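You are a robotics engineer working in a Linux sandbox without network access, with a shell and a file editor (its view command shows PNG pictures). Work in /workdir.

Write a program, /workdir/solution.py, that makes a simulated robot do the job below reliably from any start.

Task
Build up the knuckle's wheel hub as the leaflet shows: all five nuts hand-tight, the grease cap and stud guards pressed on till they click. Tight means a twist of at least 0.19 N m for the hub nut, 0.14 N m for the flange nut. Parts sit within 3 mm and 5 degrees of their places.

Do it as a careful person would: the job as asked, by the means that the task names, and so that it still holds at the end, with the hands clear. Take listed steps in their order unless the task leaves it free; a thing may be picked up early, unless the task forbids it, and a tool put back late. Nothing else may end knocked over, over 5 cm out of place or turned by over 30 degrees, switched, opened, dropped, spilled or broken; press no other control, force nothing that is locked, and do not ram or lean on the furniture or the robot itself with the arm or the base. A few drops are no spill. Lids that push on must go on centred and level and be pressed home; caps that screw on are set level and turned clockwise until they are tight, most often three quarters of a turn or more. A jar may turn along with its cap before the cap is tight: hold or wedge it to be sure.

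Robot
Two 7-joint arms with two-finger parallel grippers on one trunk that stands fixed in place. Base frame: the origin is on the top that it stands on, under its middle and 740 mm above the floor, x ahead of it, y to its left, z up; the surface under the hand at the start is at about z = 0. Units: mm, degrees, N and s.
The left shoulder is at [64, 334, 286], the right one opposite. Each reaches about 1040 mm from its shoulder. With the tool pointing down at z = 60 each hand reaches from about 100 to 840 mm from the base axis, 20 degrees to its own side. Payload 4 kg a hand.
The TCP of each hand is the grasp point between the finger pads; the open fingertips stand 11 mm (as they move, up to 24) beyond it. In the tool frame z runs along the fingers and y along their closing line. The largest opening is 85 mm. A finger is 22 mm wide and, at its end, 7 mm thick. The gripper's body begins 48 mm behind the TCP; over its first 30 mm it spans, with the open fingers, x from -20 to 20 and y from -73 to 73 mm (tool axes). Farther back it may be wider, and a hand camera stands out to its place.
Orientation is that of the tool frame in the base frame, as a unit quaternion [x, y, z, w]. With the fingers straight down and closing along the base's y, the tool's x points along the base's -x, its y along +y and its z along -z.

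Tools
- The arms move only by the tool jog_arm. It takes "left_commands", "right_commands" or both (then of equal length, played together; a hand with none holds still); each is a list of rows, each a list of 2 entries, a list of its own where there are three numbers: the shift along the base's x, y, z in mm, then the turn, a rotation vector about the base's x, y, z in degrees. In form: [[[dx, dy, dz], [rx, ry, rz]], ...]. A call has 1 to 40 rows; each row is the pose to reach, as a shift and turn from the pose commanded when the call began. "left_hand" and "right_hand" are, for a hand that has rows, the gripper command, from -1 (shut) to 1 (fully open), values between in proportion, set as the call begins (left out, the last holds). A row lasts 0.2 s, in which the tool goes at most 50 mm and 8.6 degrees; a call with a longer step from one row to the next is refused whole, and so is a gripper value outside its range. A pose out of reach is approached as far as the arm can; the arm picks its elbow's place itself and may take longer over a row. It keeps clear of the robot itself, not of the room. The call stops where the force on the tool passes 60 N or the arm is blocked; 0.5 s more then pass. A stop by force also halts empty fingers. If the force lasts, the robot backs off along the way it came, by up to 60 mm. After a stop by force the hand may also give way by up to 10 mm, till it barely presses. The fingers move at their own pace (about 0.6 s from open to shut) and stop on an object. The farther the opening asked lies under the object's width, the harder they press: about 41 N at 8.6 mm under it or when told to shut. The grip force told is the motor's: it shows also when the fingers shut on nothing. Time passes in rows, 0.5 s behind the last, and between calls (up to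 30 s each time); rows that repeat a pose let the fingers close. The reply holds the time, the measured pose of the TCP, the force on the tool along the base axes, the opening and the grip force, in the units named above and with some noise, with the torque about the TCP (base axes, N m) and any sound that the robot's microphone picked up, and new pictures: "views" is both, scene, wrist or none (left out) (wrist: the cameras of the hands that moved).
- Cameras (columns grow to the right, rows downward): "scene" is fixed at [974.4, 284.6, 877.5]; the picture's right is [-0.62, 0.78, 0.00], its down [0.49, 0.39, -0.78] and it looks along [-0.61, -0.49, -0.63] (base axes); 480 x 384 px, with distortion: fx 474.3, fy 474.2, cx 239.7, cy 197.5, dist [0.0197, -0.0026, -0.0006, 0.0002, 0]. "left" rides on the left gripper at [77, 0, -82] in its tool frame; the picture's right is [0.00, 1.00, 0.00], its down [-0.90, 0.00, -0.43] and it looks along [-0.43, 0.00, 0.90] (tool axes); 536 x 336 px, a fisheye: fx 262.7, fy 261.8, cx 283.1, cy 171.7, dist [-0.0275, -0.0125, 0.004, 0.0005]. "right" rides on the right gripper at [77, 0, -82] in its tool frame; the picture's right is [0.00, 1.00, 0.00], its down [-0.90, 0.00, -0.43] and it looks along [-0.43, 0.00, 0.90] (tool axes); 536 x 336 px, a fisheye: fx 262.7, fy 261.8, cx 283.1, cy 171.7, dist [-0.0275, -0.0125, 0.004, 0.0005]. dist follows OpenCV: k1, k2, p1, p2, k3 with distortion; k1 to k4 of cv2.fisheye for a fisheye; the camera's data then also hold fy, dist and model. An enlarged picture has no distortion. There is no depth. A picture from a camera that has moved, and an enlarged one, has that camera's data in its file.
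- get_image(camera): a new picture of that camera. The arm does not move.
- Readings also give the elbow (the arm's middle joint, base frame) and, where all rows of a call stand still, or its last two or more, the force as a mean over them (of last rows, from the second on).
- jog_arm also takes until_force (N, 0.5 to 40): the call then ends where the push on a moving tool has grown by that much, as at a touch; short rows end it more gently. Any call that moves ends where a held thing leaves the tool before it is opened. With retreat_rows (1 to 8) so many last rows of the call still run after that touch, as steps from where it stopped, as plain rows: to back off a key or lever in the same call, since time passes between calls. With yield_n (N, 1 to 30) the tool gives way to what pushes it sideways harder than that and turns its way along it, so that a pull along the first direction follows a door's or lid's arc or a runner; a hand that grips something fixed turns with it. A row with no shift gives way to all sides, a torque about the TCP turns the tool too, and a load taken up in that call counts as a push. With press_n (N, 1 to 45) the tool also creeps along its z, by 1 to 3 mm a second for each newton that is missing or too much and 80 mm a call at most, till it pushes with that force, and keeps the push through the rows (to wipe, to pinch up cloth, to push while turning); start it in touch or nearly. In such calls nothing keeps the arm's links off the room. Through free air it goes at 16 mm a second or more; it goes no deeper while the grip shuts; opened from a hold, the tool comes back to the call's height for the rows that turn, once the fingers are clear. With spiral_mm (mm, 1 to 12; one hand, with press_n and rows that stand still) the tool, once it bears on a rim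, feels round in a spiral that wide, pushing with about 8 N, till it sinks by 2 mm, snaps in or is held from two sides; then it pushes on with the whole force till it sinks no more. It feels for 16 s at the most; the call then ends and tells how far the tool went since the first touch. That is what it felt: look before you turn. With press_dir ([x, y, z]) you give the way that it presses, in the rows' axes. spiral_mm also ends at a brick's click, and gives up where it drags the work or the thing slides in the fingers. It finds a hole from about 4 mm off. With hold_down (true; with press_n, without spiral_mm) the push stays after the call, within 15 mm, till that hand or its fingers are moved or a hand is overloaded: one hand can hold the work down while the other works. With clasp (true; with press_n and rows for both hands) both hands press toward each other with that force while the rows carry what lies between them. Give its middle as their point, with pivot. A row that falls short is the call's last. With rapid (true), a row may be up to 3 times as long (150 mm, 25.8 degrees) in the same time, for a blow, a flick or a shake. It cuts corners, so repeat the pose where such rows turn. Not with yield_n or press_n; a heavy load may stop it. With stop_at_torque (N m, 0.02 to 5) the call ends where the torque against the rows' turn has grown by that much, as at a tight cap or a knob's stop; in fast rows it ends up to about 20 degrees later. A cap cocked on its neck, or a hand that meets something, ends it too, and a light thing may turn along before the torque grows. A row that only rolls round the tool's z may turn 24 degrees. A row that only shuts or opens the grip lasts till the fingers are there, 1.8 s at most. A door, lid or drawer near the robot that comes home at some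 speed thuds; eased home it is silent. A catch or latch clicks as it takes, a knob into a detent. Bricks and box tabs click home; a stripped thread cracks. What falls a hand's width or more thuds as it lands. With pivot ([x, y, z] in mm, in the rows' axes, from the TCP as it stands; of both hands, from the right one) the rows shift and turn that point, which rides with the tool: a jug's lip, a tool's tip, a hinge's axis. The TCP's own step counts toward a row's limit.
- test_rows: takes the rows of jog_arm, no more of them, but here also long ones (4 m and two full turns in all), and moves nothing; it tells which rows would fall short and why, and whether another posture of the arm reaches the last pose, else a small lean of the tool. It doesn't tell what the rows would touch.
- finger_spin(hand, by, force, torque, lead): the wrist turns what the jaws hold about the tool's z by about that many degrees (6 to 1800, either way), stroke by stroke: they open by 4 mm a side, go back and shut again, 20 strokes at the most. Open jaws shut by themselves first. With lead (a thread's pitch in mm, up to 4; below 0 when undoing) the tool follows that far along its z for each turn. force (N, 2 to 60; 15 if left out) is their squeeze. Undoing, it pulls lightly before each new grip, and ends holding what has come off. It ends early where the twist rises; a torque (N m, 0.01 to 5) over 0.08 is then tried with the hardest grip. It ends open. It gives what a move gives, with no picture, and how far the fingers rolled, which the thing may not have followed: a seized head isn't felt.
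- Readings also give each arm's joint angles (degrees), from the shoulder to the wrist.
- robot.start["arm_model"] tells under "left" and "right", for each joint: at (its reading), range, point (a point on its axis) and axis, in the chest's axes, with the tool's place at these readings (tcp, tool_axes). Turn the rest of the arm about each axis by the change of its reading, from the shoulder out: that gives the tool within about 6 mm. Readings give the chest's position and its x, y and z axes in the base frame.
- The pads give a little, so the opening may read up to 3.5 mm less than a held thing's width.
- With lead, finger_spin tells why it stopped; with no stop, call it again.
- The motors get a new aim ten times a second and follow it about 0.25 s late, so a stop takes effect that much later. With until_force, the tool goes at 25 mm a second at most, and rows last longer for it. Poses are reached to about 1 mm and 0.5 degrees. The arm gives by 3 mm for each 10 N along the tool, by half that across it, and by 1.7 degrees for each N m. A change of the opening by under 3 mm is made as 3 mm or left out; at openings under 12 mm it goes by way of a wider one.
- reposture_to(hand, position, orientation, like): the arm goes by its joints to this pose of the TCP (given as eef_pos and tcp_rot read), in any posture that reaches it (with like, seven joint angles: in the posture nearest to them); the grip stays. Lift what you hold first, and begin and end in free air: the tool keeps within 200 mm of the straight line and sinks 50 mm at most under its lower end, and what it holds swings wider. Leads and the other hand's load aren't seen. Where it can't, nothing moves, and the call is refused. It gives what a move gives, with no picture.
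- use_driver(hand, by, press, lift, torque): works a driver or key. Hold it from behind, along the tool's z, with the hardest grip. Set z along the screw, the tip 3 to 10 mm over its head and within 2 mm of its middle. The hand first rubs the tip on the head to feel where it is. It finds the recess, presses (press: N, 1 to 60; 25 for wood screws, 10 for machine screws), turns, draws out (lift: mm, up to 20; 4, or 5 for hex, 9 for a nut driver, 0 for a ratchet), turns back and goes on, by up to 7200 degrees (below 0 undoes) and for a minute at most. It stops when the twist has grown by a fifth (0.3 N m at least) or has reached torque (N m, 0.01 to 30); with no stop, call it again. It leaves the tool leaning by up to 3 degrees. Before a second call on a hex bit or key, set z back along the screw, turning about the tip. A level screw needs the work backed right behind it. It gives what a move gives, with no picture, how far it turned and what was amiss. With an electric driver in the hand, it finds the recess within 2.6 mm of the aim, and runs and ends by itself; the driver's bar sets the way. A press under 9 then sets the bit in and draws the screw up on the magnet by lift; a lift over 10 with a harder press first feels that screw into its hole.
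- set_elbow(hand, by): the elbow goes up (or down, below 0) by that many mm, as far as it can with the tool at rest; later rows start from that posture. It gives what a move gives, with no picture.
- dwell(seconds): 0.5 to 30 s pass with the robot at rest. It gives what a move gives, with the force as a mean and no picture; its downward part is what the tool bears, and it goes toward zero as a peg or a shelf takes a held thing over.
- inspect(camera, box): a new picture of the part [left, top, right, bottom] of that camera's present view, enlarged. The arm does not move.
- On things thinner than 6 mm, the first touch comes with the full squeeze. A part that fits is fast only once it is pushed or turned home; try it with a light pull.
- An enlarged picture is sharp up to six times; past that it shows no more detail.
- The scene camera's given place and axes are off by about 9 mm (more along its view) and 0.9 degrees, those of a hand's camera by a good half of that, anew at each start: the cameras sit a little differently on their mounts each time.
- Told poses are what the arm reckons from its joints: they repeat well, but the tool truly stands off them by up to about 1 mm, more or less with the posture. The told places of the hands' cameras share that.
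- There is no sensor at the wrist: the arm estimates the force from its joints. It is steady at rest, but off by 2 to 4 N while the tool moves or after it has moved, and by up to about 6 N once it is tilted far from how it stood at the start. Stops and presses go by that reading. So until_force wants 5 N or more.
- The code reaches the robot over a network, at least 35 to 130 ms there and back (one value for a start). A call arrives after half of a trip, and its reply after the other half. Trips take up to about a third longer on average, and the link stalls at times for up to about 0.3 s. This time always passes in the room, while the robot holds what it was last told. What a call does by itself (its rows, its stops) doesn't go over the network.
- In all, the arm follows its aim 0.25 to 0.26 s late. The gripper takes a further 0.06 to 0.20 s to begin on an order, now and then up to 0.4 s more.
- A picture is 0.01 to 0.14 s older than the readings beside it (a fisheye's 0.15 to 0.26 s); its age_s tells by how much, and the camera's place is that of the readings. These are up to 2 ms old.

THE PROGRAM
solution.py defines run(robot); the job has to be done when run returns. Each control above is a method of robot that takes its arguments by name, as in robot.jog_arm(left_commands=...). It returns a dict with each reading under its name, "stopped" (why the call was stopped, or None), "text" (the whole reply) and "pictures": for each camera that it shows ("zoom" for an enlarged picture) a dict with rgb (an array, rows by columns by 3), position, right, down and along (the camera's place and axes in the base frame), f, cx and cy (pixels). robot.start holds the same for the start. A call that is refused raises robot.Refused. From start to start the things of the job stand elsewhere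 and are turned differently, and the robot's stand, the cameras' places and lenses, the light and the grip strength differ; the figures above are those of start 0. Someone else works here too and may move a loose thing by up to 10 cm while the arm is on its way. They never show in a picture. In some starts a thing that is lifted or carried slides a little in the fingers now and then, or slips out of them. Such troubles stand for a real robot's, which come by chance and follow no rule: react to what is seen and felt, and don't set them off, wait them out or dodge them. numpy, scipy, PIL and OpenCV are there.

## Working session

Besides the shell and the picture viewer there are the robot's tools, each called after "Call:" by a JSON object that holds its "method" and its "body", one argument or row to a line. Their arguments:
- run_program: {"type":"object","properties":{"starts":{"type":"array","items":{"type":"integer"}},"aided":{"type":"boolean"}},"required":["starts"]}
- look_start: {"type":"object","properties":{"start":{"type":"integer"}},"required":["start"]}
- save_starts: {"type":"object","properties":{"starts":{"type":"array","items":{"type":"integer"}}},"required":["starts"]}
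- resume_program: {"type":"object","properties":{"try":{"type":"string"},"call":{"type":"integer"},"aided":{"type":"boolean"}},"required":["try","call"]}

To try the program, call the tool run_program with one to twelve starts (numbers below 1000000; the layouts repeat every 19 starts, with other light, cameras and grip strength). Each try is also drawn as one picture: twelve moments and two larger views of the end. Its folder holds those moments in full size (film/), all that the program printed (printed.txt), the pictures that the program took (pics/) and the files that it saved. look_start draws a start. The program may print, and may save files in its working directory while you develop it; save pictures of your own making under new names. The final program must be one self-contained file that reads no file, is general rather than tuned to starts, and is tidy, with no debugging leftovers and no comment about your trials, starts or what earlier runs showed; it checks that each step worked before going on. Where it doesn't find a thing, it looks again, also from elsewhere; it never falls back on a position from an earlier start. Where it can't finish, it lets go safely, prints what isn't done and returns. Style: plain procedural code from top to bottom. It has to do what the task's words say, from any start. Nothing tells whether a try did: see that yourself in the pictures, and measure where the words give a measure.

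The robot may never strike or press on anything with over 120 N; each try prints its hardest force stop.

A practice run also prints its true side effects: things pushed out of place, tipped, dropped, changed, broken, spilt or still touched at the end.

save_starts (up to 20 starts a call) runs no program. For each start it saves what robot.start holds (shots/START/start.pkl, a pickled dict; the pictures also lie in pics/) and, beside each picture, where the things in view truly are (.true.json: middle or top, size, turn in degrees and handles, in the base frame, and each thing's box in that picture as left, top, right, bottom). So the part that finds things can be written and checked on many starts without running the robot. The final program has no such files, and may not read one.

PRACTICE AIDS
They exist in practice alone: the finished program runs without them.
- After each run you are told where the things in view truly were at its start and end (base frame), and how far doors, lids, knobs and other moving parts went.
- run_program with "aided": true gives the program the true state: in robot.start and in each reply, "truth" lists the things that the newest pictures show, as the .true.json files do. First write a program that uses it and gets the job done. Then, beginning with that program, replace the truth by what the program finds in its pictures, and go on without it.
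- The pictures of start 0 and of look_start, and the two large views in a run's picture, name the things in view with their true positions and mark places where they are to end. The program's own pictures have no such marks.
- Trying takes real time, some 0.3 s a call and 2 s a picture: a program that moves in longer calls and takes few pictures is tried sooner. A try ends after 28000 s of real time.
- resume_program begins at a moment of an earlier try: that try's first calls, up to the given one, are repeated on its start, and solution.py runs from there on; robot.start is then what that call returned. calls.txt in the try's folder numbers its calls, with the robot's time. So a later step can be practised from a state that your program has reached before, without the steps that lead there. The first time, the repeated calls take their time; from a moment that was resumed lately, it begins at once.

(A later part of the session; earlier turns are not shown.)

```bash
cd /workdir; ls src dev runs; wc -l src/*; cat src/00_head.py src/02_frames.py src/05_shapes.py src/07_models.py
```

```text
dev:
base0.py
build.py
cal0.py
core.py
harness.py
load.py
meas.py
mech_common.py
pics.py
plot.py
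rings.py
sheet.py
show.sh
t1.py
t2.py
t3.py
tr.sh
x1.npy

runs:
002_start1
003_start1
004_start1
005_start1
006_start1
007_start1
008_start1
009_start1
010_start1
011_start1
012_start1
013_start0
013_start1
013_start11
013_start12
013_start2
013_start6
013_start8
013_start9
014_start1
014_start6
015_start6
016_start6
017_start6
018_start6
019_start6

src:
00_head.py
02_frames.py
05_shapes.py
07_models.py
10_motion.py
20_camera.py
30_knuckle.py
35_finding.py
40_planning.py
50_steps.py
   23 src/00_head.py
   56 src/02_frames.py
  127 src/05_shapes.py
  121 src/07_models.py
  163 src/10_motion.py
  164 src/20_camera.py
   64 src/30_knuckle.py
  223 src/35_finding.py
  210 src/40_planning.py
  309 src/50_steps.py
 1460 total
import re
from itertools import product

import cv2
import numpy as np
from scipy.ndimage import binary_erosion
from scipy.optimize import least_squares
from scipy.spatial import cKDTree
from scipy.spatial.distance import cdist
from scipy.spatial.transform import Rotation as Rot

X, Y, Z = np.eye(3)
FLIP = np.diag([1.0, -1.0, -1.0])

SHOULDER = {'left': np.array([60.0, 330.0, 285.7]), 'right': np.array([60.0, -330.0, 285.7])}
UPPER_ARM, FOREARM, WRIST_TO_TCP = 420.8, 314.4, 309.5
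JOINT_LIMITS = np.array([175, 126, 175, 145, 175, 117, 175])

world = {}
readings = {}
things = []
fitted = []

# ---------------------------------------------------------------- frames

def turn(axis, degrees):
    """Rotation matrix about an axis."""
    axis = np.asarray(axis, float)
    return Rot.from_rotvec(axis / np.linalg.norm(axis) * degrees, degrees=True).as_matrix()


def frame(place=(0, 0, 0), axes=np.eye(3)):
    pose = np.eye(4)
    pose[:3, :3], pose[:3, 3] = axes, place
    return pose


def upright(x, y, z=0.0, yaw=0.0):
    return frame([x, y, z], turn(Z, yaw))


def facing_down(yaw, lean=0.0):
    """Tool axes with the camera toward yaw and the wrist leaning that way by lean."""
    return turn(Z, yaw) @ turn(Y, lean) @ FLIP


def shifted(pose, shift):
    return frame(pose[:3, 3] + shift, pose[:3, :3])


def placed(pose, points):
    return np.asarray(points, float) @ pose[:3, :3].T + pose[:3, 3]


def wrapped(degrees, period=360.0):
    return (degrees + period / 2) % period - period / 2


def heading(vector):
    return np.degrees(np.arctan2(vector[1], vector[0]))


def angle_between(a, b):
    return np.degrees(np.arctan2(np.linalg.norm(np.cross(a, b)), np.dot(a, b)))


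def tipping(start, end):
    """The shortest rotation that takes one direction into another."""
    axis = np.cross(start, end)
    if np.linalg.norm(axis) < 1e-9:
        axis = np.cross(start, X if abs(start[0]) < 0.9 else Y)
    return turn(axis, angle_between(start, end))


def gap(a, b):
    """Distance and angle between two poses."""
    return np.linalg.norm(a[:3, 3] - b[:3, 3]), np.degrees(Rot.from_matrix(a[:3, :3].T @ b[:3, :3]).magnitude())


# ---------------------------------------------------------------- shapes

def lathe(profile, at=(0, 0)):
    """A round piece from (radius, height) pairs, bottom to top."""
    radii, heights = np.array(profile, float).T
    return dict(at=np.array(at, float), radii=radii, heights=heights)


def rod(radius, low, high, at=(0, 0)):
    return lathe([(radius, low), (radius, high)], at)


def prism(corners, low, high):
    """An upright piece over the convex hull of the corners."""
    corners = cv2.convexHull(np.array(corners, np.float32))[:, 0].astype(float)
    sides = np.roll(corners, -1, 0) - corners
    normals = sides[:, ::-1] * [1, -1] / np.linalg.norm(sides, axis=1)[:, None]
    return dict(corners=corners, normals=normals, limits=(normals * corners).sum(1), heights=np.array([low, high], float))


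def block(x0, x1, y0, y1, low, high):
    return prism([(x0, y0), (x1, y0), (x1, y1), (x0, y1)], low, high)


def circle(radius, count, at=(0, 0), first=0.0, span=None):
    angles = np.radians(first + (np.arange(count) * 360 / count if span is None else np.linspace(0, span, count)))
    return np.array(at) + radius * np.stack([np.cos(angles), np.sin(angles)], 1)


def four(x, y):
    return [(x, y), (-x, y), (-x, -y), (x, -y)]


def within(piece, points):
    z = points[..., 2]
    hit = (z >= piece['heights'][0]) & (z <= piece['heights'][-1])
    flat = points[hit][:, :2]
    if 'radii' in piece:
        hit[hit] = np.hypot(*(flat - piece['at']).T) <= np.interp(z[hit], piece['heights'], piece['radii'])
    else:
        hit[hit] = (flat @ piece['normals'].T <= piece['limits']).all(1)
    return hit


def solid_at(shape, points):
    hit = np.any([within(piece, points) for piece in shape['pieces']], 0)
    for hole in shape['holes']:
        hit[hit] = ~within(hole, points[hit])
    return hit


def lumps_of(piece):
    """A piece as convex lumps, each given by its corners."""
    if 'radii' not in piece:
        return [np.array([(*c, z) for z in piece['heights'] for c in piece['corners']])]
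    rims = [[(*c, z) for c in circle(r, 24, piece['at'])] for r, z in zip(piece['radii'], piece['heights'])]
    return [np.array(a + b) for a, b in zip(rims, rims[1:]) if a[0][2] < b[0][2]]


def lines_of(piece, spacing):
    """Points on the rims and corners of a piece, each with its tangent."""
    rows = []
    if 'radii' in piece:
        for radius, z in zip(piece['radii'], piece['heights']):
            rows += [(*(piece['at'] + radius * c), z, -c[1], c[0], 0)
                     for c in circle(1, max(16, int(2 * np.pi * radius / spacing)), first=z)]
        return np.array(rows)
    low, high = piece['heights']
    for k, (a, b) in enumerate(zip(piece['corners'], np.roll(piece['corners'], -1, 0))):
        length = np.linalg.norm(b - a)
        count = max(1, round(length / spacing))
        rows += [(*(a + (b - a) * (i + 0.5) / count), z, *((b - a) / length), 0) for i in range(count) for z in (low, high)]
        if piece['normals'][k] @ piece['normals'][k - 1] < 0.8:
            rows += [(*a, z, 0, 0, 1) for z in np.arange(low + spacing / 2, high, spacing)]
    return np.array(rows)


def make_shape(pieces, holes=(), spacing=1.0, **facts):
    """A solid with its creases, and a cloud of points that fills it."""
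    shape = dict(pieces=pieces, holes=holes, spacing=spacing, **facts)
    lines = np.vstack([lines_of(piece, spacing) for piece in [*pieces, *holes]])
    points, tangents = lines[:, :3], lines[:, 3:]
    across = np.cross(tangents, np.where(np.abs(tangents[:, 2:]) > 0.9, X, Z))
    ring = circle(1, 24, first=7.5)
    around = ring[:, :1, None] * across + ring[:, 1:, None] * np.cross(tangents, across)
    full = solid_at(shape, points + 0.15 * around)
    share = full.mean(0)
    crease = (share > 0.1) & (share < 0.9) & (np.abs(share - 0.5) > 0.06)
    outward = (around * ~full[..., None]).sum(0)[crease]
    shape['creases'] = points[crease], tangents[crease], outward / np.linalg.norm(outward, axis=1)[:, None]
    shape['lumps'] = [lump for piece in pieces for lump in lumps_of(piece)]
    shape['hull'] = np.vstack(shape['lumps'])
    low, high = shape['hull'].min(0), shape['hull'].max(0)
    cell = np.minimum(np.minimum(4.0, 2 * spacing), (high - low) / 10)
    lattice = np.stack(np.meshgrid(*[np.arange(a + c / 2, b, c) for a, b, c in zip(low, high, cell)]), -1)
    inside = solid_at(shape, lattice)
    shape['filling'] = lattice[inside]
    skin = np.vstack([shape['creases'][0], lattice[inside & ~binary_erosion(inside)]])
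    shape['skin'] = skin[np.unique(np.round(skin / (1.5 * spacing + 0.5)), axis=0, return_index=True)[1]]
    shape['painted'] = shape['filling'][shape['filling'][:, 2] > shape.get('bare', 0)]
    shape['middle'], shape['size'] = (low + high) / 2, high - low
    return shape


def edges_from(shape, eye):
    """The creases and outlines that an eye (in the shape's frame) sees, as points and tangents."""
    points, tangents, outward = ([part] for part in shape['creases'])
    for piece in shape['pieces']:
        if 'radii' not in piece:
            continue
        toward = eye[:2] - piece['at']
        for k in np.flatnonzero(np.diff(piece['radii']) == 0):
            radius = piece['radii'][k]
            z = np.arange(piece['heights'][k] + shape['spacing'] / 2, piece['heights'][k + 1], shape['spacing'])
            if radius >= np.linalg.norm(toward):
                continue
            spread = np.degrees(np.arccos(radius / np.linalg.norm(toward)))
            for side in circle(1, 2, first=heading(toward) - spread, span=2 * spread):
                points.append(np.c_[np.tile(piece['at'] + radius * side, (len(z), 1)), z])
                tangents.append(np.tile(Z, (len(z), 1)))
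                outward.append(np.tile([*side, 0], (len(z), 1)))
    points, tangents, outward = np.vstack(points), np.vstack(tangents), np.vstack(outward)
    rays = (eye - points) / np.linalg.norm(eye - points, axis=1)[:, None]
    steps = np.r_[np.geomspace(0.3, 10, 16), np.arange(13, 0.8 * np.linalg.norm(shape['size']), 3)]
    seen = ~solid_at(shape, points + 0.12 * outward + steps[:, None, None] * rays).any(0)
    seen &= (np.abs((rays * tangents).sum(1)) < 0.97) & (points[:, 2] >= shape.get('sunk', -1))
    return points[seen], tangents[seen]

# ---------------------------------------------------------------- the things of the job

def eared(radius, ears, ear_radius, root, low, high):
    """A round flange with tapering ears."""
    return [rod(radius, low, high)] + [
        prism([*circle(ear_radius, 20, at), *circle(root, 2, first=heading(at) + 90)], low, high) for at in ears]


def hexagon(across_flats, low, high, at=(0, 0), first=0.0):
    return prism(circle(across_flats / np.sqrt(3), 6, at, first), low, high)


def mirrored(corners, low, high):
    return prism(corners + [(-x, y) for x, y in corners], low, high)


def bolted(half_x, half_y):
    """The foot plate of a fixture with its two bolts."""
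    return [block(-half_x, half_x, -half_y, half_y, 0, 4)] + [rod(5.4, 4, 8, (0, s * (half_y - 7.6))) for s in (1, -1)]


STUDS = four(36, 43)
WHEEL_STUDS = four(34.6, 34.6)
EARS = [(90, 66), (90, -62)]

# A part's frame has z along its axis, pointing up once it is fitted. "rests" are the tilts at which it can lie
# on the bench; "period" is the turn after which it looks the same (0 for round parts).
SHAPES = {
    'bush': make_shape(
        [lathe([(4.6, 0), (5.6, 1), (5.6, 20), (10, 20), (10, 29.2), (9.2, 30)])], [rod(3.2, 0, 30)],
        colour='gold', rests=(0, 78, 90, 180), period=0),
    'sensor': make_shape(
        [lathe([(3.7, 0), (3.7, 14), (8, 14), (8, 26.4), (6, 28), (6, 38)])], [rod(3.8, 30, 38)],
        colour='blue', bare=14, rests=(0, 90, 180), period=0),
    'shield': make_shape(
        [rod(68, 0, 2), prism([(0, 0), *circle(99.2, 33, first=50, span=160)], 0, 16)],
        [rod(39, 0, 2), rod(96.8, 2, 16)] + [rod(5.7, 0, 2, at[::-1]) for at in STUDS], 2.5,
        colour='grey', rests=(0,), period=360),
    'bearing': make_shape(
        [lathe([(31, 0), (31, 25.3), (26, 25.3), (26, 43), (25.2, 44), (21.7, 44), (21.7, 47.2), (21.1, 48)])]
        + eared(39, [at[::-1] for at in STUDS], 12, 24, 25.3, 30.6),
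        [rod(18.5, 0, 48)] + [rod(5.7, 25.3, 30.6, at[::-1]) for at in STUDS], 2.0,
        colour='grey', rests=(0, 180), period=180),
    'flange nut': make_shape(
        [lathe([(10.5, 0), (10.5, 0.5), (8.4, 2.4)]), hexagon(16.6, 1.5, 13, first=30)], [rod(6, 0, 13)],
        colour='grey', rests=(0, 90, 180), period=60),
    'seal': make_shape([rod(28.5, 0, 8)], [rod(22, 0, 8)], 2.0, colour='red', rests=(0,), period=0),
    'hub': make_shape(
        [lathe([(18, 0), (18, 46), (23, 46), (23, 61.2), (22.2, 62), (19, 62), (19, 65.7)])]
        + eared(30.6, WHEEL_STUDS, 10.2, 19.5, 46, 52) + [lathe([(6, 52), (6, 74.2), (4.6, 76)], at) for at in WHEEL_STUDS],
        [rod(11.5, 0, 64), rod(17.2, 64, 65.7)], 2.0, colour='grey', rests=(0, 57, 180), period=90),
    'washer': make_shape([rod(16, 0, 3)], [rod(8.5, 0, 3)], 1.5, colour='bright', rests=(0,), period=0),
    'hub nut': make_shape([hexagon(24, 0, 13, first=30)], [rod(8.6, 0, 13)], colour='gold', rests=(0, 90), period=60),
    'cap': make_shape(
        [lathe([(21.6, 0), (21.6, 21), (20, 24)])], [rod(19.6, 0, 20)], 1.5, colour='grey', rests=(0, 90, 180), period=0),
    'guard': make_shape(
        [lathe([(8.6, 0), (8.6, 23), (8, 25)])], [rod(6, 0, 22)], colour='yellow', rests=(0, 90, 180), period=0),
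    'hub holder': make_shape(
        [block(-28, 28, -28, 28, 4, 28)] + bolted(28, 44), [rod(19.3, 4, 28)], 2.0,
        colour='grey', rests=(0,), period=180, level=4.0),
    'rack': make_shape(
        [block(-13, 13, -60, 60, 4, 27)] + bolted(13, 76), [rod(5.5, 7, 27, (0, y)) for y in (-42, 0, 42)], 2.0,
        colour='grey', rests=(0,), period=180),
    'washer rest': make_shape(
        [block(-15, 15, -7, 7, 4, 12)] + bolted(17.5, 24), [], 1.5,
        colour='grey', rests=(0,), period=180, level=12.0),
}
NUTS = ('flange nut', 'hub nut')
FIXTURES = ('hub holder', 'rack', 'washer rest')

SPINDLE = make_shape([lathe([(11, 232), (11, 271), (8, 275.8), (8, 290.3), (6.6, 292)])]
                     + [lathe([(5, 232), (5, 250.2), (3.6, 252)], at) for at in STUDS])
PLATE = make_shape([block(-190, 68, -139, 126, 0, 10)], spacing=3.0)
KNUCKLE = make_shape(
    [rod(7, 10, 16, (x, y)) for x in (-178, 57) for y in (-126, 113)]
    + [rod(25, 10, 150), rod(15, 10, 165, (25, -115)), block(-58, 58, 68, 110, 10, 42), rod(60, 226, 229),
       mirrored([(14, 129), (30, 122), (42, 95), (42, 55)], 40, 80), mirrored([(30, 120), (47, 106), (52, 30)], 80, 104),
       mirrored([(42, 113), (55, 95), (56, 20)], 104, 135), mirrored([(48, 105), (57, 90), (60, 0)], 135, 170),
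       prism([(-56, 94), (56, 94), (80, 50), (80, -60), (55, -80), (-66, -80), (-75, -20)], 150, 224),
       prism([(-149, -62), (-149, -100), (-60, -85), (-60, 5)], 150, 195),
       prism([(-112, -48), (-100, -74), (-60, -80), (-60, 0)], 195, 214),
       prism([(-40, -85), (55, -75), (50, -143), (5, -143)], 160, 216)]
    + [rod(16, 186, 224, at) for at in EARS], spacing=3.0)
TRUNK = make_shape(
    [rod(54, 0, 85), block(-110, 76, -37, 37, 80, 108), rod(25, 100, 800, (8, 0))]
    + [lathe([(48, 0), (48, 150), (72, 210), (72, 340)], at[:2]) for at in SHOULDER.values()], spacing=4.0)
# How a part is held: the height of the fingertips on it, the top of the zone they hold, its width there,
# and the places (x, y, turn of the hand).
ALL_ROUND = [(0, 0, yaw) for yaw in range(0, 360, 15)]
GRIPS = {
    'bush': (21, 30, 20, ALL_ROUND),
    'sensor': (14.5, 26, 16, ALL_ROUND),
    'shield': (3.5, 16, 3, [(*at, heading(at) + side) for at in circle(98, 7, first=85, span=90) for side in (90, -90)]),
    'bearing': (32, 43, 52, ALL_ROUND),
    'flange nut': (2.5, 13, 19, ALL_ROUND),
    'seal': (1.0, 8, 57, ALL_ROUND),
    'hub': (53.5, 61, 46, [(0, 0, yaw) for yaw in range(0, 360, 90)]),
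    'washer': (-1, 3, 32, ALL_ROUND),
    'hub nut': (2, 13, 26, ALL_ROUND),
    'cap': (3, 21, 43, ALL_ROUND),
    'guard': (3, 23, 17, ALL_ROUND),
}
BENCH = np.array([[-50.0, -990.0], [512.0, 390.0]])


def tip_reach(width):
    """How far the fingertips stand beyond the TCP at this opening."""
    return 24.2 - 0.94 * (57.15 - np.sqrt(57.15 ** 2 - (width / 2 - 4.9) ** 2))


def gripper_boxes(width):
    """The hand as boxes in the tool frame: low and high corners."""
    half, tip = width / 2, tip_reach(width)
    finger = [(11, half, half + 7, tip - 38, tip), (11, half, half + 13.5, tip - 46, tip - 6),
              (15, half - 1, half + 26, tip - 50, tip - 39), (16, half - 1, min(half + 43, 74), tip - 66, tip - 45),
              (20, half - 1, min(half + 58, 74), -80, tip - 64)]
    boxes = [[(-x, min(s * a, s * b), low), (x, max(s * a, s * b), high)] for x, a, b, low, high in finger for s in (1, -1)]
    return np.array(boxes + [[(-20, -45, -102), (20, 45, -48)], [(-56, -20, -125), (-20, 20, -84)],
                             [(30, -24, -130), (101, 24, -84)], [(30, -48, -180), (82, 48, -148)]])
```

```bash
cd /workdir; cat src/10_motion.py src/20_camera.py
```

```text
# ---------------------------------------------------------------- the right arm does the work

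def act(control, **arguments):
    reply = getattr(world['robot'], control)(**arguments)
    readings.update(reply)
    if re.search('heard:.*(snap|click)', reply['text']):
        world['clicked'] = True
    return reply


def tool():
    return frame(readings['right_eef_pos'], Rot.from_quat(readings['right_tcp_rot']).as_matrix())


def opening():
    return readings['right_opening']


def wrist_of(pose):
    return pose[:3, 3] - WRIST_TO_TCP * pose[:3, 2]


def joints_for(pose, hand='right'):
    """Joint angles with the elbow up, and the least room to a joint limit in degrees."""
    side = 1 if hand == 'right' else -1
    reach = wrist_of(pose) - SHOULDER[hand]
    length, swing = np.linalg.norm(reach), heading(reach)
    if not 200 < length < UPPER_ARM + FOREARM - 12:
        return None, -90.0
    lift = np.degrees(np.arccos((UPPER_ARM ** 2 + length ** 2 - FOREARM ** 2) / (2 * UPPER_ARM * length)))
    bend = np.degrees(np.arccos((length ** 2 - UPPER_ARM ** 2 - FOREARM ** 2) / (2 * UPPER_ARM * FOREARM)))
    pitch = angle_between(Z, reach) - lift
    rest = (turn(Z, swing) @ turn(Y, pitch + bend)).T @ pose[:3, :3] @ turn(Z, 180)
    twist = wrapped(heading(rest[:, 2]), 180.0)
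    rest = turn(Z, -twist) @ rest
    nod = np.degrees(np.arctan2(rest[0, 2], rest[2, 2]))
    roll = heading((turn(Y, -nod) @ rest)[:, 0])
    angles = np.array([side * swing, pitch, 0, bend, -side * twist, nod, -side * roll])
    return angles, min(np.min(JOINT_LIMITS - np.abs(angles)), nod - 12)


def arm_terms(pose):
    """A pose as the arm sees it: swing, reach and height of the wrist, lean and roll of the tool."""
    reach = wrist_of(pose) - SHOULDER['right']
    swing = heading(reach)
    axes = turn(Z, -swing) @ pose[:3, :3]
    lean = tipping(-Z, axes[:, 2])
    return np.array([swing, np.hypot(*reach[:2]), reach[2], *Rot.from_matrix(lean).as_rotvec()[:2],
                     heading((lean.T @ axes)[:, 0])])


def pose_from(terms):
    axes = turn(Z, terms[0]) @ Rot.from_rotvec([terms[3], terms[4], 0]).as_matrix() @ facing_down(terms[5])
    wrist = SHOULDER['right'] + turn(Z, terms[0]) @ [terms[1], 0, terms[2]]
    return frame(wrist + WRIST_TO_TCP * axes[:, 2], axes)


def perch(pose):
    """The upright pose above everything from which the tool comes down to this one."""
    swing, reach, _, _, _, roll = arm_terms(pose)
    return pose_from([min(swing, 66), np.clip(reach, 250, 470), 430 + WRIST_TO_TCP - SHOULDER['right'][2], 0, 0,
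                      np.clip(roll, -160, 160)])


def line(start, end, step=40.0):
    """Poses along the straight way from start to end."""
    distance, angle = gap(start, end)
    count = int(max(1, np.ceil(distance / step), np.ceil(angle / 7)))
    spin = Rot.from_matrix(end[:3, :3] @ start[:3, :3].T).as_rotvec()
    return [frame(start[:3, 3] + (end[:3, 3] - start[:3, 3]) * k / count,
                  Rot.from_rotvec(spin * k / count).as_matrix() @ start[:3, :3]) for k in range(1, count + 1)]


def arc(start, end, step=40.0, straight=False):
    """Poses round the shoulder, or straight, from start to end; the last joint never passes its limit."""
    a, b = arm_terms(start), arm_terms(end)
    count = len(line(start, end, step))
    while True:
        poses = [start] + [pose_from(a + (b - a) * k / count) for k in range(1, count + 1)]
        if straight:
            poses = [frame(at, pose[:3, :3]) for at, pose in zip(np.linspace(start[:3, 3], end[:3, 3], count + 1), poses)]
        excess = (np.array([gap(p, q) for p, q in zip(poses, poses[1:])]) / [1.1 * step, 7.7]).max()
        if excess <= 1:
            return poses[1:]
        count = int(np.ceil(count * excess))


def rows_for(start, poses):
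    return [[(pose[:3, 3] - start[:3, 3]).tolist(),
             Rot.from_matrix(pose[:3, :3] @ start[:3, :3].T).as_rotvec(degrees=True).tolist()] for pose in poses]


def follow(poses, width=None, **options):
    """Takes the tool through the poses, with the jaws at that width. Gives why it stopped, or None."""
    if width is not None:
        options['right_hand'] = float(np.clip(width / 42.5 - 1, -1, 1))
    start = tool()
    poses = line(start, poses[0]) + list(poses[1:])
    for first in range(0, len(poses), 40):
        part = poses[first:first + 40]
        if act('jog_arm', right_commands=rows_for(start, part), **options)['stopped']:
            break
        start = part[-1]
    return readings['stopped']


def arrive(poses, width=None, within=1.5):
    """Follows a way through free air, and makes sure that the tool got to its end."""
    stopped = follow(poses, width)
    for _ in range(2):
        distance, angle = gap(tool(), poses[-1])
        if stopped or distance > 25 or max(distance, 2 * angle) < within:
            break
        stopped = follow(poses[-1:] * 2)
    if stopped or gap(tool(), poses[-1])[0] > 6:
        raise RuntimeError(stopped or 'the hand fell short of its aim')


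def set_jaws(width):
    follow([tool()], width)


def reposture(pose, hand='right'):
    act('reposture_to', hand=hand, position=pose[:3, 3].tolist(),
        orientation=Rot.from_matrix(pose[:3, :3]).as_quat().tolist(), like=joints_for(pose, hand)[0].tolist())


def ahead(way, pose):
    """The rest of a way, from its pose nearest to this one."""
    return way[int(np.argmin([sum(gap(pose, other)) for other in way])):]


def leave():
    """Goes back up the way by which the tool came down. A way runs from its low end to a perch."""
    rest = ahead(world['way'], tool())[1:]
    if rest:
        arrive(rest, within=5)


def swing_to(pose):
    """Goes to another perch. Long swings go by the joints, which keeps the elbow up."""
    leave()
    start, end = arm_terms(tool()), arm_terms(pose)
    count = int(abs(end[0] - start[0]) / 65) + 1
    if abs(end[0] - start[0]) > 25 or abs(readings['right_joint angles'][2]) > 12:
        for k in range(1, count + 1):
            reposture(pose_from(start + (end - start) * k / count))
    if max(gap(tool(), pose)) > 3:
        arrive(arc(tool(), pose), within=5)


def enter(way, end=0, width=None, within=1.5):
    """Comes down a way as far as its pose with that index."""
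    swing_to(way[-1])
    world['way'] = way
    arrive(way[end:][::-1], width, within)


def visit(pose):
    """Goes to a pose high over the bench."""
    enter([pose] + arc(pose, perch(pose)), within=5)

# ---------------------------------------------------------------- the hand's camera

def project(view, points):
    local = (points - view['pose'][:3, 3]) @ view['pose'][:3, :3]
    return view['centre'] + view['f'] * local[..., :2] / np.maximum(local[..., 2:], 1.0)


def outline_mask(view, point_sets, grow=2):
    mask = np.zeros(view['rgb'].shape[:2], np.uint8)
    for points in point_sets:
        pixels = (8 * np.clip(project(view, points), -3000, 3000)).round().astype(np.int32)
        cv2.fillConvexPoly(mask, cv2.convexHull(pixels), 1, shift=3)
    return cv2.dilate(mask, np.ones((2 * grow + 1,) * 2)) > 0


def shape_mask(view, shape, pose, grow=2):
    return outline_mask(view, [placed(pose, corners) for corners in shape['lumps']], grow)


def aim_view(view):
    """Sets the camera's pose from the mount, and masks the fingers."""
    view['pose'] = view['tool'] @ world['mount']
    corners = [[(x, y, z) for x in box[:, 0] for y in box[:, 1] for z in box[:, 2]]
               for box in gripper_boxes(view['opening'])[:11]]
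    view['fingers'] = outline_mask(view, [placed(view['tool'], box) for box in corners])


def make_view(picture, pose, width):
    tone = np.log(picture['rgb'].astype(np.float32) + 16)
    view = dict(rgb=picture['rgb'], tone=cv2.GaussianBlur(tone, (0, 0), 0.9), f=picture['f'],
                centre=np.array([picture['cx'], picture['cy']]), tool=pose, opening=width)
    aim_view(view)
    return view


def lookup(image, pixels, outside):
    column, row = np.round(pixels[..., 0]).astype(int), np.round(pixels[..., 1]).astype(int)
    inside = (column >= 2) & (row >= 2) & (column < image.shape[1] - 2) & (row < image.shape[0] - 2)
    return np.where(inside, image[row * inside, column * inside], outside)


def visible_edges(view, shape, pose, hidden):
    """The edges of a shape that show in a view, in the shape's frame, and their share of all that face it."""
    points, tangents = edges_from(shape, placed(np.linalg.inv(pose), view['pose'][:3, 3]))
    shown = ~lookup(hidden, project(view, placed(pose, points)), True)
    return points[shown], tangents[shown], shown.mean() if len(shown) else 0.0


def edge_pulls(view, pose, points, tangents, reach):
    """For each edge point: how far across the nearest edge of the picture lies (pixels), how much that
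    counts, and how the point's pixel moves with a shift of the point."""
    spots = placed(pose, points)
    pixels = project(view, spots)
    slopes = np.stack([(project(view, spots + 0.01 * axis) - pixels) / 0.01 for axis in (X, Y, Z)], 2)
    along = np.einsum('nij,nj->ni', slopes, tangents @ pose[:3, :3].T)
    normal = along[:, ::-1] * [1, -1] / np.linalg.norm(along, axis=1)[:, None]
    offsets = np.arange(-reach - 1, reach + 1.01, 0.5)
    probes = (pixels[:, None] + offsets[:, None] * normal[:, None]).astype(np.float32)
    sideways = (1.5 * normal[:, None, ::-1] * [1, -1]).astype(np.float32)
    tones = sum(cv2.remap(view['tone'], probes + k * sideways, None, cv2.INTER_LINEAR, borderMode=cv2.BORDER_REPLICATE)
                for k in (-1, 0, 1)) / 3
    steep = np.linalg.norm(tones[:, 2:] - tones[:, :-2], axis=2)
    before, here, after = steep[:, :-2], steep[:, 1:-1], steep[:, 2:]
    offsets = offsets[2:-2]
    merit = ((here >= before) & (here > after)) * np.minimum(here / 0.06, 1) * np.exp(-(offsets / reach) ** 2)
    best, rows = merit.argmax(1), np.arange(len(spots))
    before, here, after = before[rows, best], here[rows, best], after[rows, best]
    fine = np.clip((before - after) / (2 * (before - 2 * here + after) - 1e-9), -1, 1)
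    weight = (merit[rows, best] > 0) * np.clip((here - 0.015) / 0.05, 0, 1)
    return offsets[best] + 0.5 * fine, weight, np.einsum('ni,nij->nj', normal, slopes)


def nudged(pose, step, centre):
    """The pose after a small shift and a small turn (radians) about a centre."""
    spin = Rot.from_rotvec(step[3:]).as_matrix()
    return frame(centre + step[:3] + spin @ (pose[:3, 3] - centre), spin @ pose[:3, :3])


def fit(view, shape, pose, play, hidden, reach=2.5, axes=np.eye(3)):
    """Moves a shape onto its edges in the view. Play is how far it may be off, along and about the axes
    (mm, degrees); reach is how far edges are sought (mm). Gives the pose and the share of edges that agree."""
    scale = view['f'] / np.linalg.norm(placed(pose, shape['middle']) - view['pose'][:3, 3])
    freedom = np.kron(np.eye(2), axes) * np.r_[play[:3], np.radians(play[3:])]
    moved = np.zeros(6)
    for turn_count, pixels in enumerate(np.geomspace(max(reach * scale, 2.0), 1.5, 8)):
        if turn_count % 3 == 0:
            points, tangents, _ = visible_edges(view, shape, pose, hidden)
        if len(points) < 12:
            return pose, 0.0
        centre = placed(pose, shape['middle'])
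        pull, weight, slope = edge_pulls(view, pose, points, tangents, np.ceil(2 * pixels) / 2)
        rows = np.c_[slope, np.cross(placed(pose, points) - centre, slope)] @ freedom
        step = np.zeros(6)
        for _ in range(4):
            trust = 0.15 * weight / (1 + ((pull - rows @ step) / (0.4 * pixels)) ** 2)
            step = np.linalg.solve(rows.T @ (rows * trust[:, None]) + np.eye(6), rows.T @ (trust * pull) - moved)
        moved += step
        pose = nudged(pose, freedom @ step, centre)
    return pose, float(np.mean(weight * np.exp(-0.5 * (pull - rows @ step) ** 2)))


def grain(view):
    """The direction of the picture's edges as a double angle, as long as the edge is strong (1 at most)."""
    if 'grain' not in view:
        dx, dy = (cv2.Sobel(view['tone'], cv2.CV_32F, *order, scale=1 / 8) for order in ((1, 0), (0, 1)))
        energy = cv2.GaussianBlur(np.dstack([(dx * dx - dy * dy).sum(2), (2 * dx * dy).sum(2)]), (0, 0), 0.8)
        size = np.linalg.norm(energy, axis=2) + 1e-9
        view['grain'] = (energy[..., 0] + 1j * energy[..., 1]) / size * np.clip((np.sqrt(size) - 0.01) / 0.04, 0, 1)
    return view['grain']


def sweep(view, shape, pose, shifts, hidden, spins=((0, 0, 0),), keep=20):
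    """Tries a pose at many shifts and small turns (rotation vectors); gives the best poses and their scores."""
    centre, middle = shifts.mean(0), placed(pose, shape['middle'])
    points, tangents = edges_from(shape, placed(np.linalg.inv(shifted(pose, centre)), view['pose'][:3, 3]))
    chosen = np.random.default_rng(0).permutation(len(points))[:144]
    spins = np.radians(spins)
    turns = Rot.from_rotvec(spins).as_matrix().transpose(0, 2, 1)
    points = middle + (placed(pose, points[chosen]) - middle) @ turns
    along = project(view, points + centre + tangents[chosen] @ pose[:3, :3].T @ turns) - project(view, points + centre)
    wanted = -np.exp(-2j * np.arctan2(along[..., 1], along[..., 0]))
    field = np.where(hidden, np.nan, grain(view))
    spin, shift = np.divmod(np.arange(len(spins) * len(shifts)), len(shifts))
    total = np.zeros(len(spin))
    for first in range(0, len(chosen), 16):
        found = lookup(field, project(view, points[spin, first:first + 16] + shifts[shift, None]), np.nan)
        agree = np.maximum((found * wanted[spin, first:first + 16]).real, 0) ** 2 / (np.abs(found) + 1e-6)
        total += np.nan_to_num(agree, nan=0.25).sum(1)
        best = np.argsort(-total)[:max(keep, len(total) // 3)]
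        spin, shift, total = spin[best], shift[best], total[best]
    return ([nudged(pose, np.r_[shifts[j], spins[i]], middle) for i, j in zip(spin[:keep], shift[:keep])],
            total[:keep] / len(chosen))


def grid(centre, half, step):
    span = np.arange(-(half // step), half // step + 1) * step
    return np.stack(np.meshgrid(centre[0] + span, centre[1] + span, [0.0]), -1).reshape(-1, 3)


def camera_pose(aim, distance, axes, ray=(-0.3, 0.0, 0.954)):
    """The tool's pose from which the camera sees a point at that distance, along that ray of the tool."""
    return frame(aim - axes @ (world['mount'][:3, 3] + distance * np.array(ray)), axes)


def box_round(points, pose, least=30):
    """The part of the fisheye picture that holds the points."""
    lens = world['lens']
    local = placed(np.linalg.inv(pose @ world['mount']), points)
    off = np.hypot(local[:, 0], local[:, 1]) + 1e-9
    angle = np.arctan2(off, local[:, 2])
    bent = angle * np.polyval([*lens['dist'][::-1], 1], angle ** 2)
    pixels = [lens['cx'], lens['cy']] + local[:, :2] * (bent / off)[:, None] * [lens['f'], lens['fy']]
    size = np.array(lens['rgb'].shape[1::-1])
    low, high = np.clip(pixels.min(0), 0, size), np.clip(pixels.max(0), 0, size)
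    half = np.maximum((high - low) / 2, least)
    centre = np.clip((low + high) / 2, half, size - half)
    return [int(v) for v in (*(centre - half), *(centre + half))]


def look(points=None, box=None):
    """An enlarged picture of the right hand's camera that holds the points."""
    reply = act('inspect', camera='right', box=box or box_round(np.asarray(points), tool()))
    return make_view(reply['pictures']['zoom'], tool(), opening())
```

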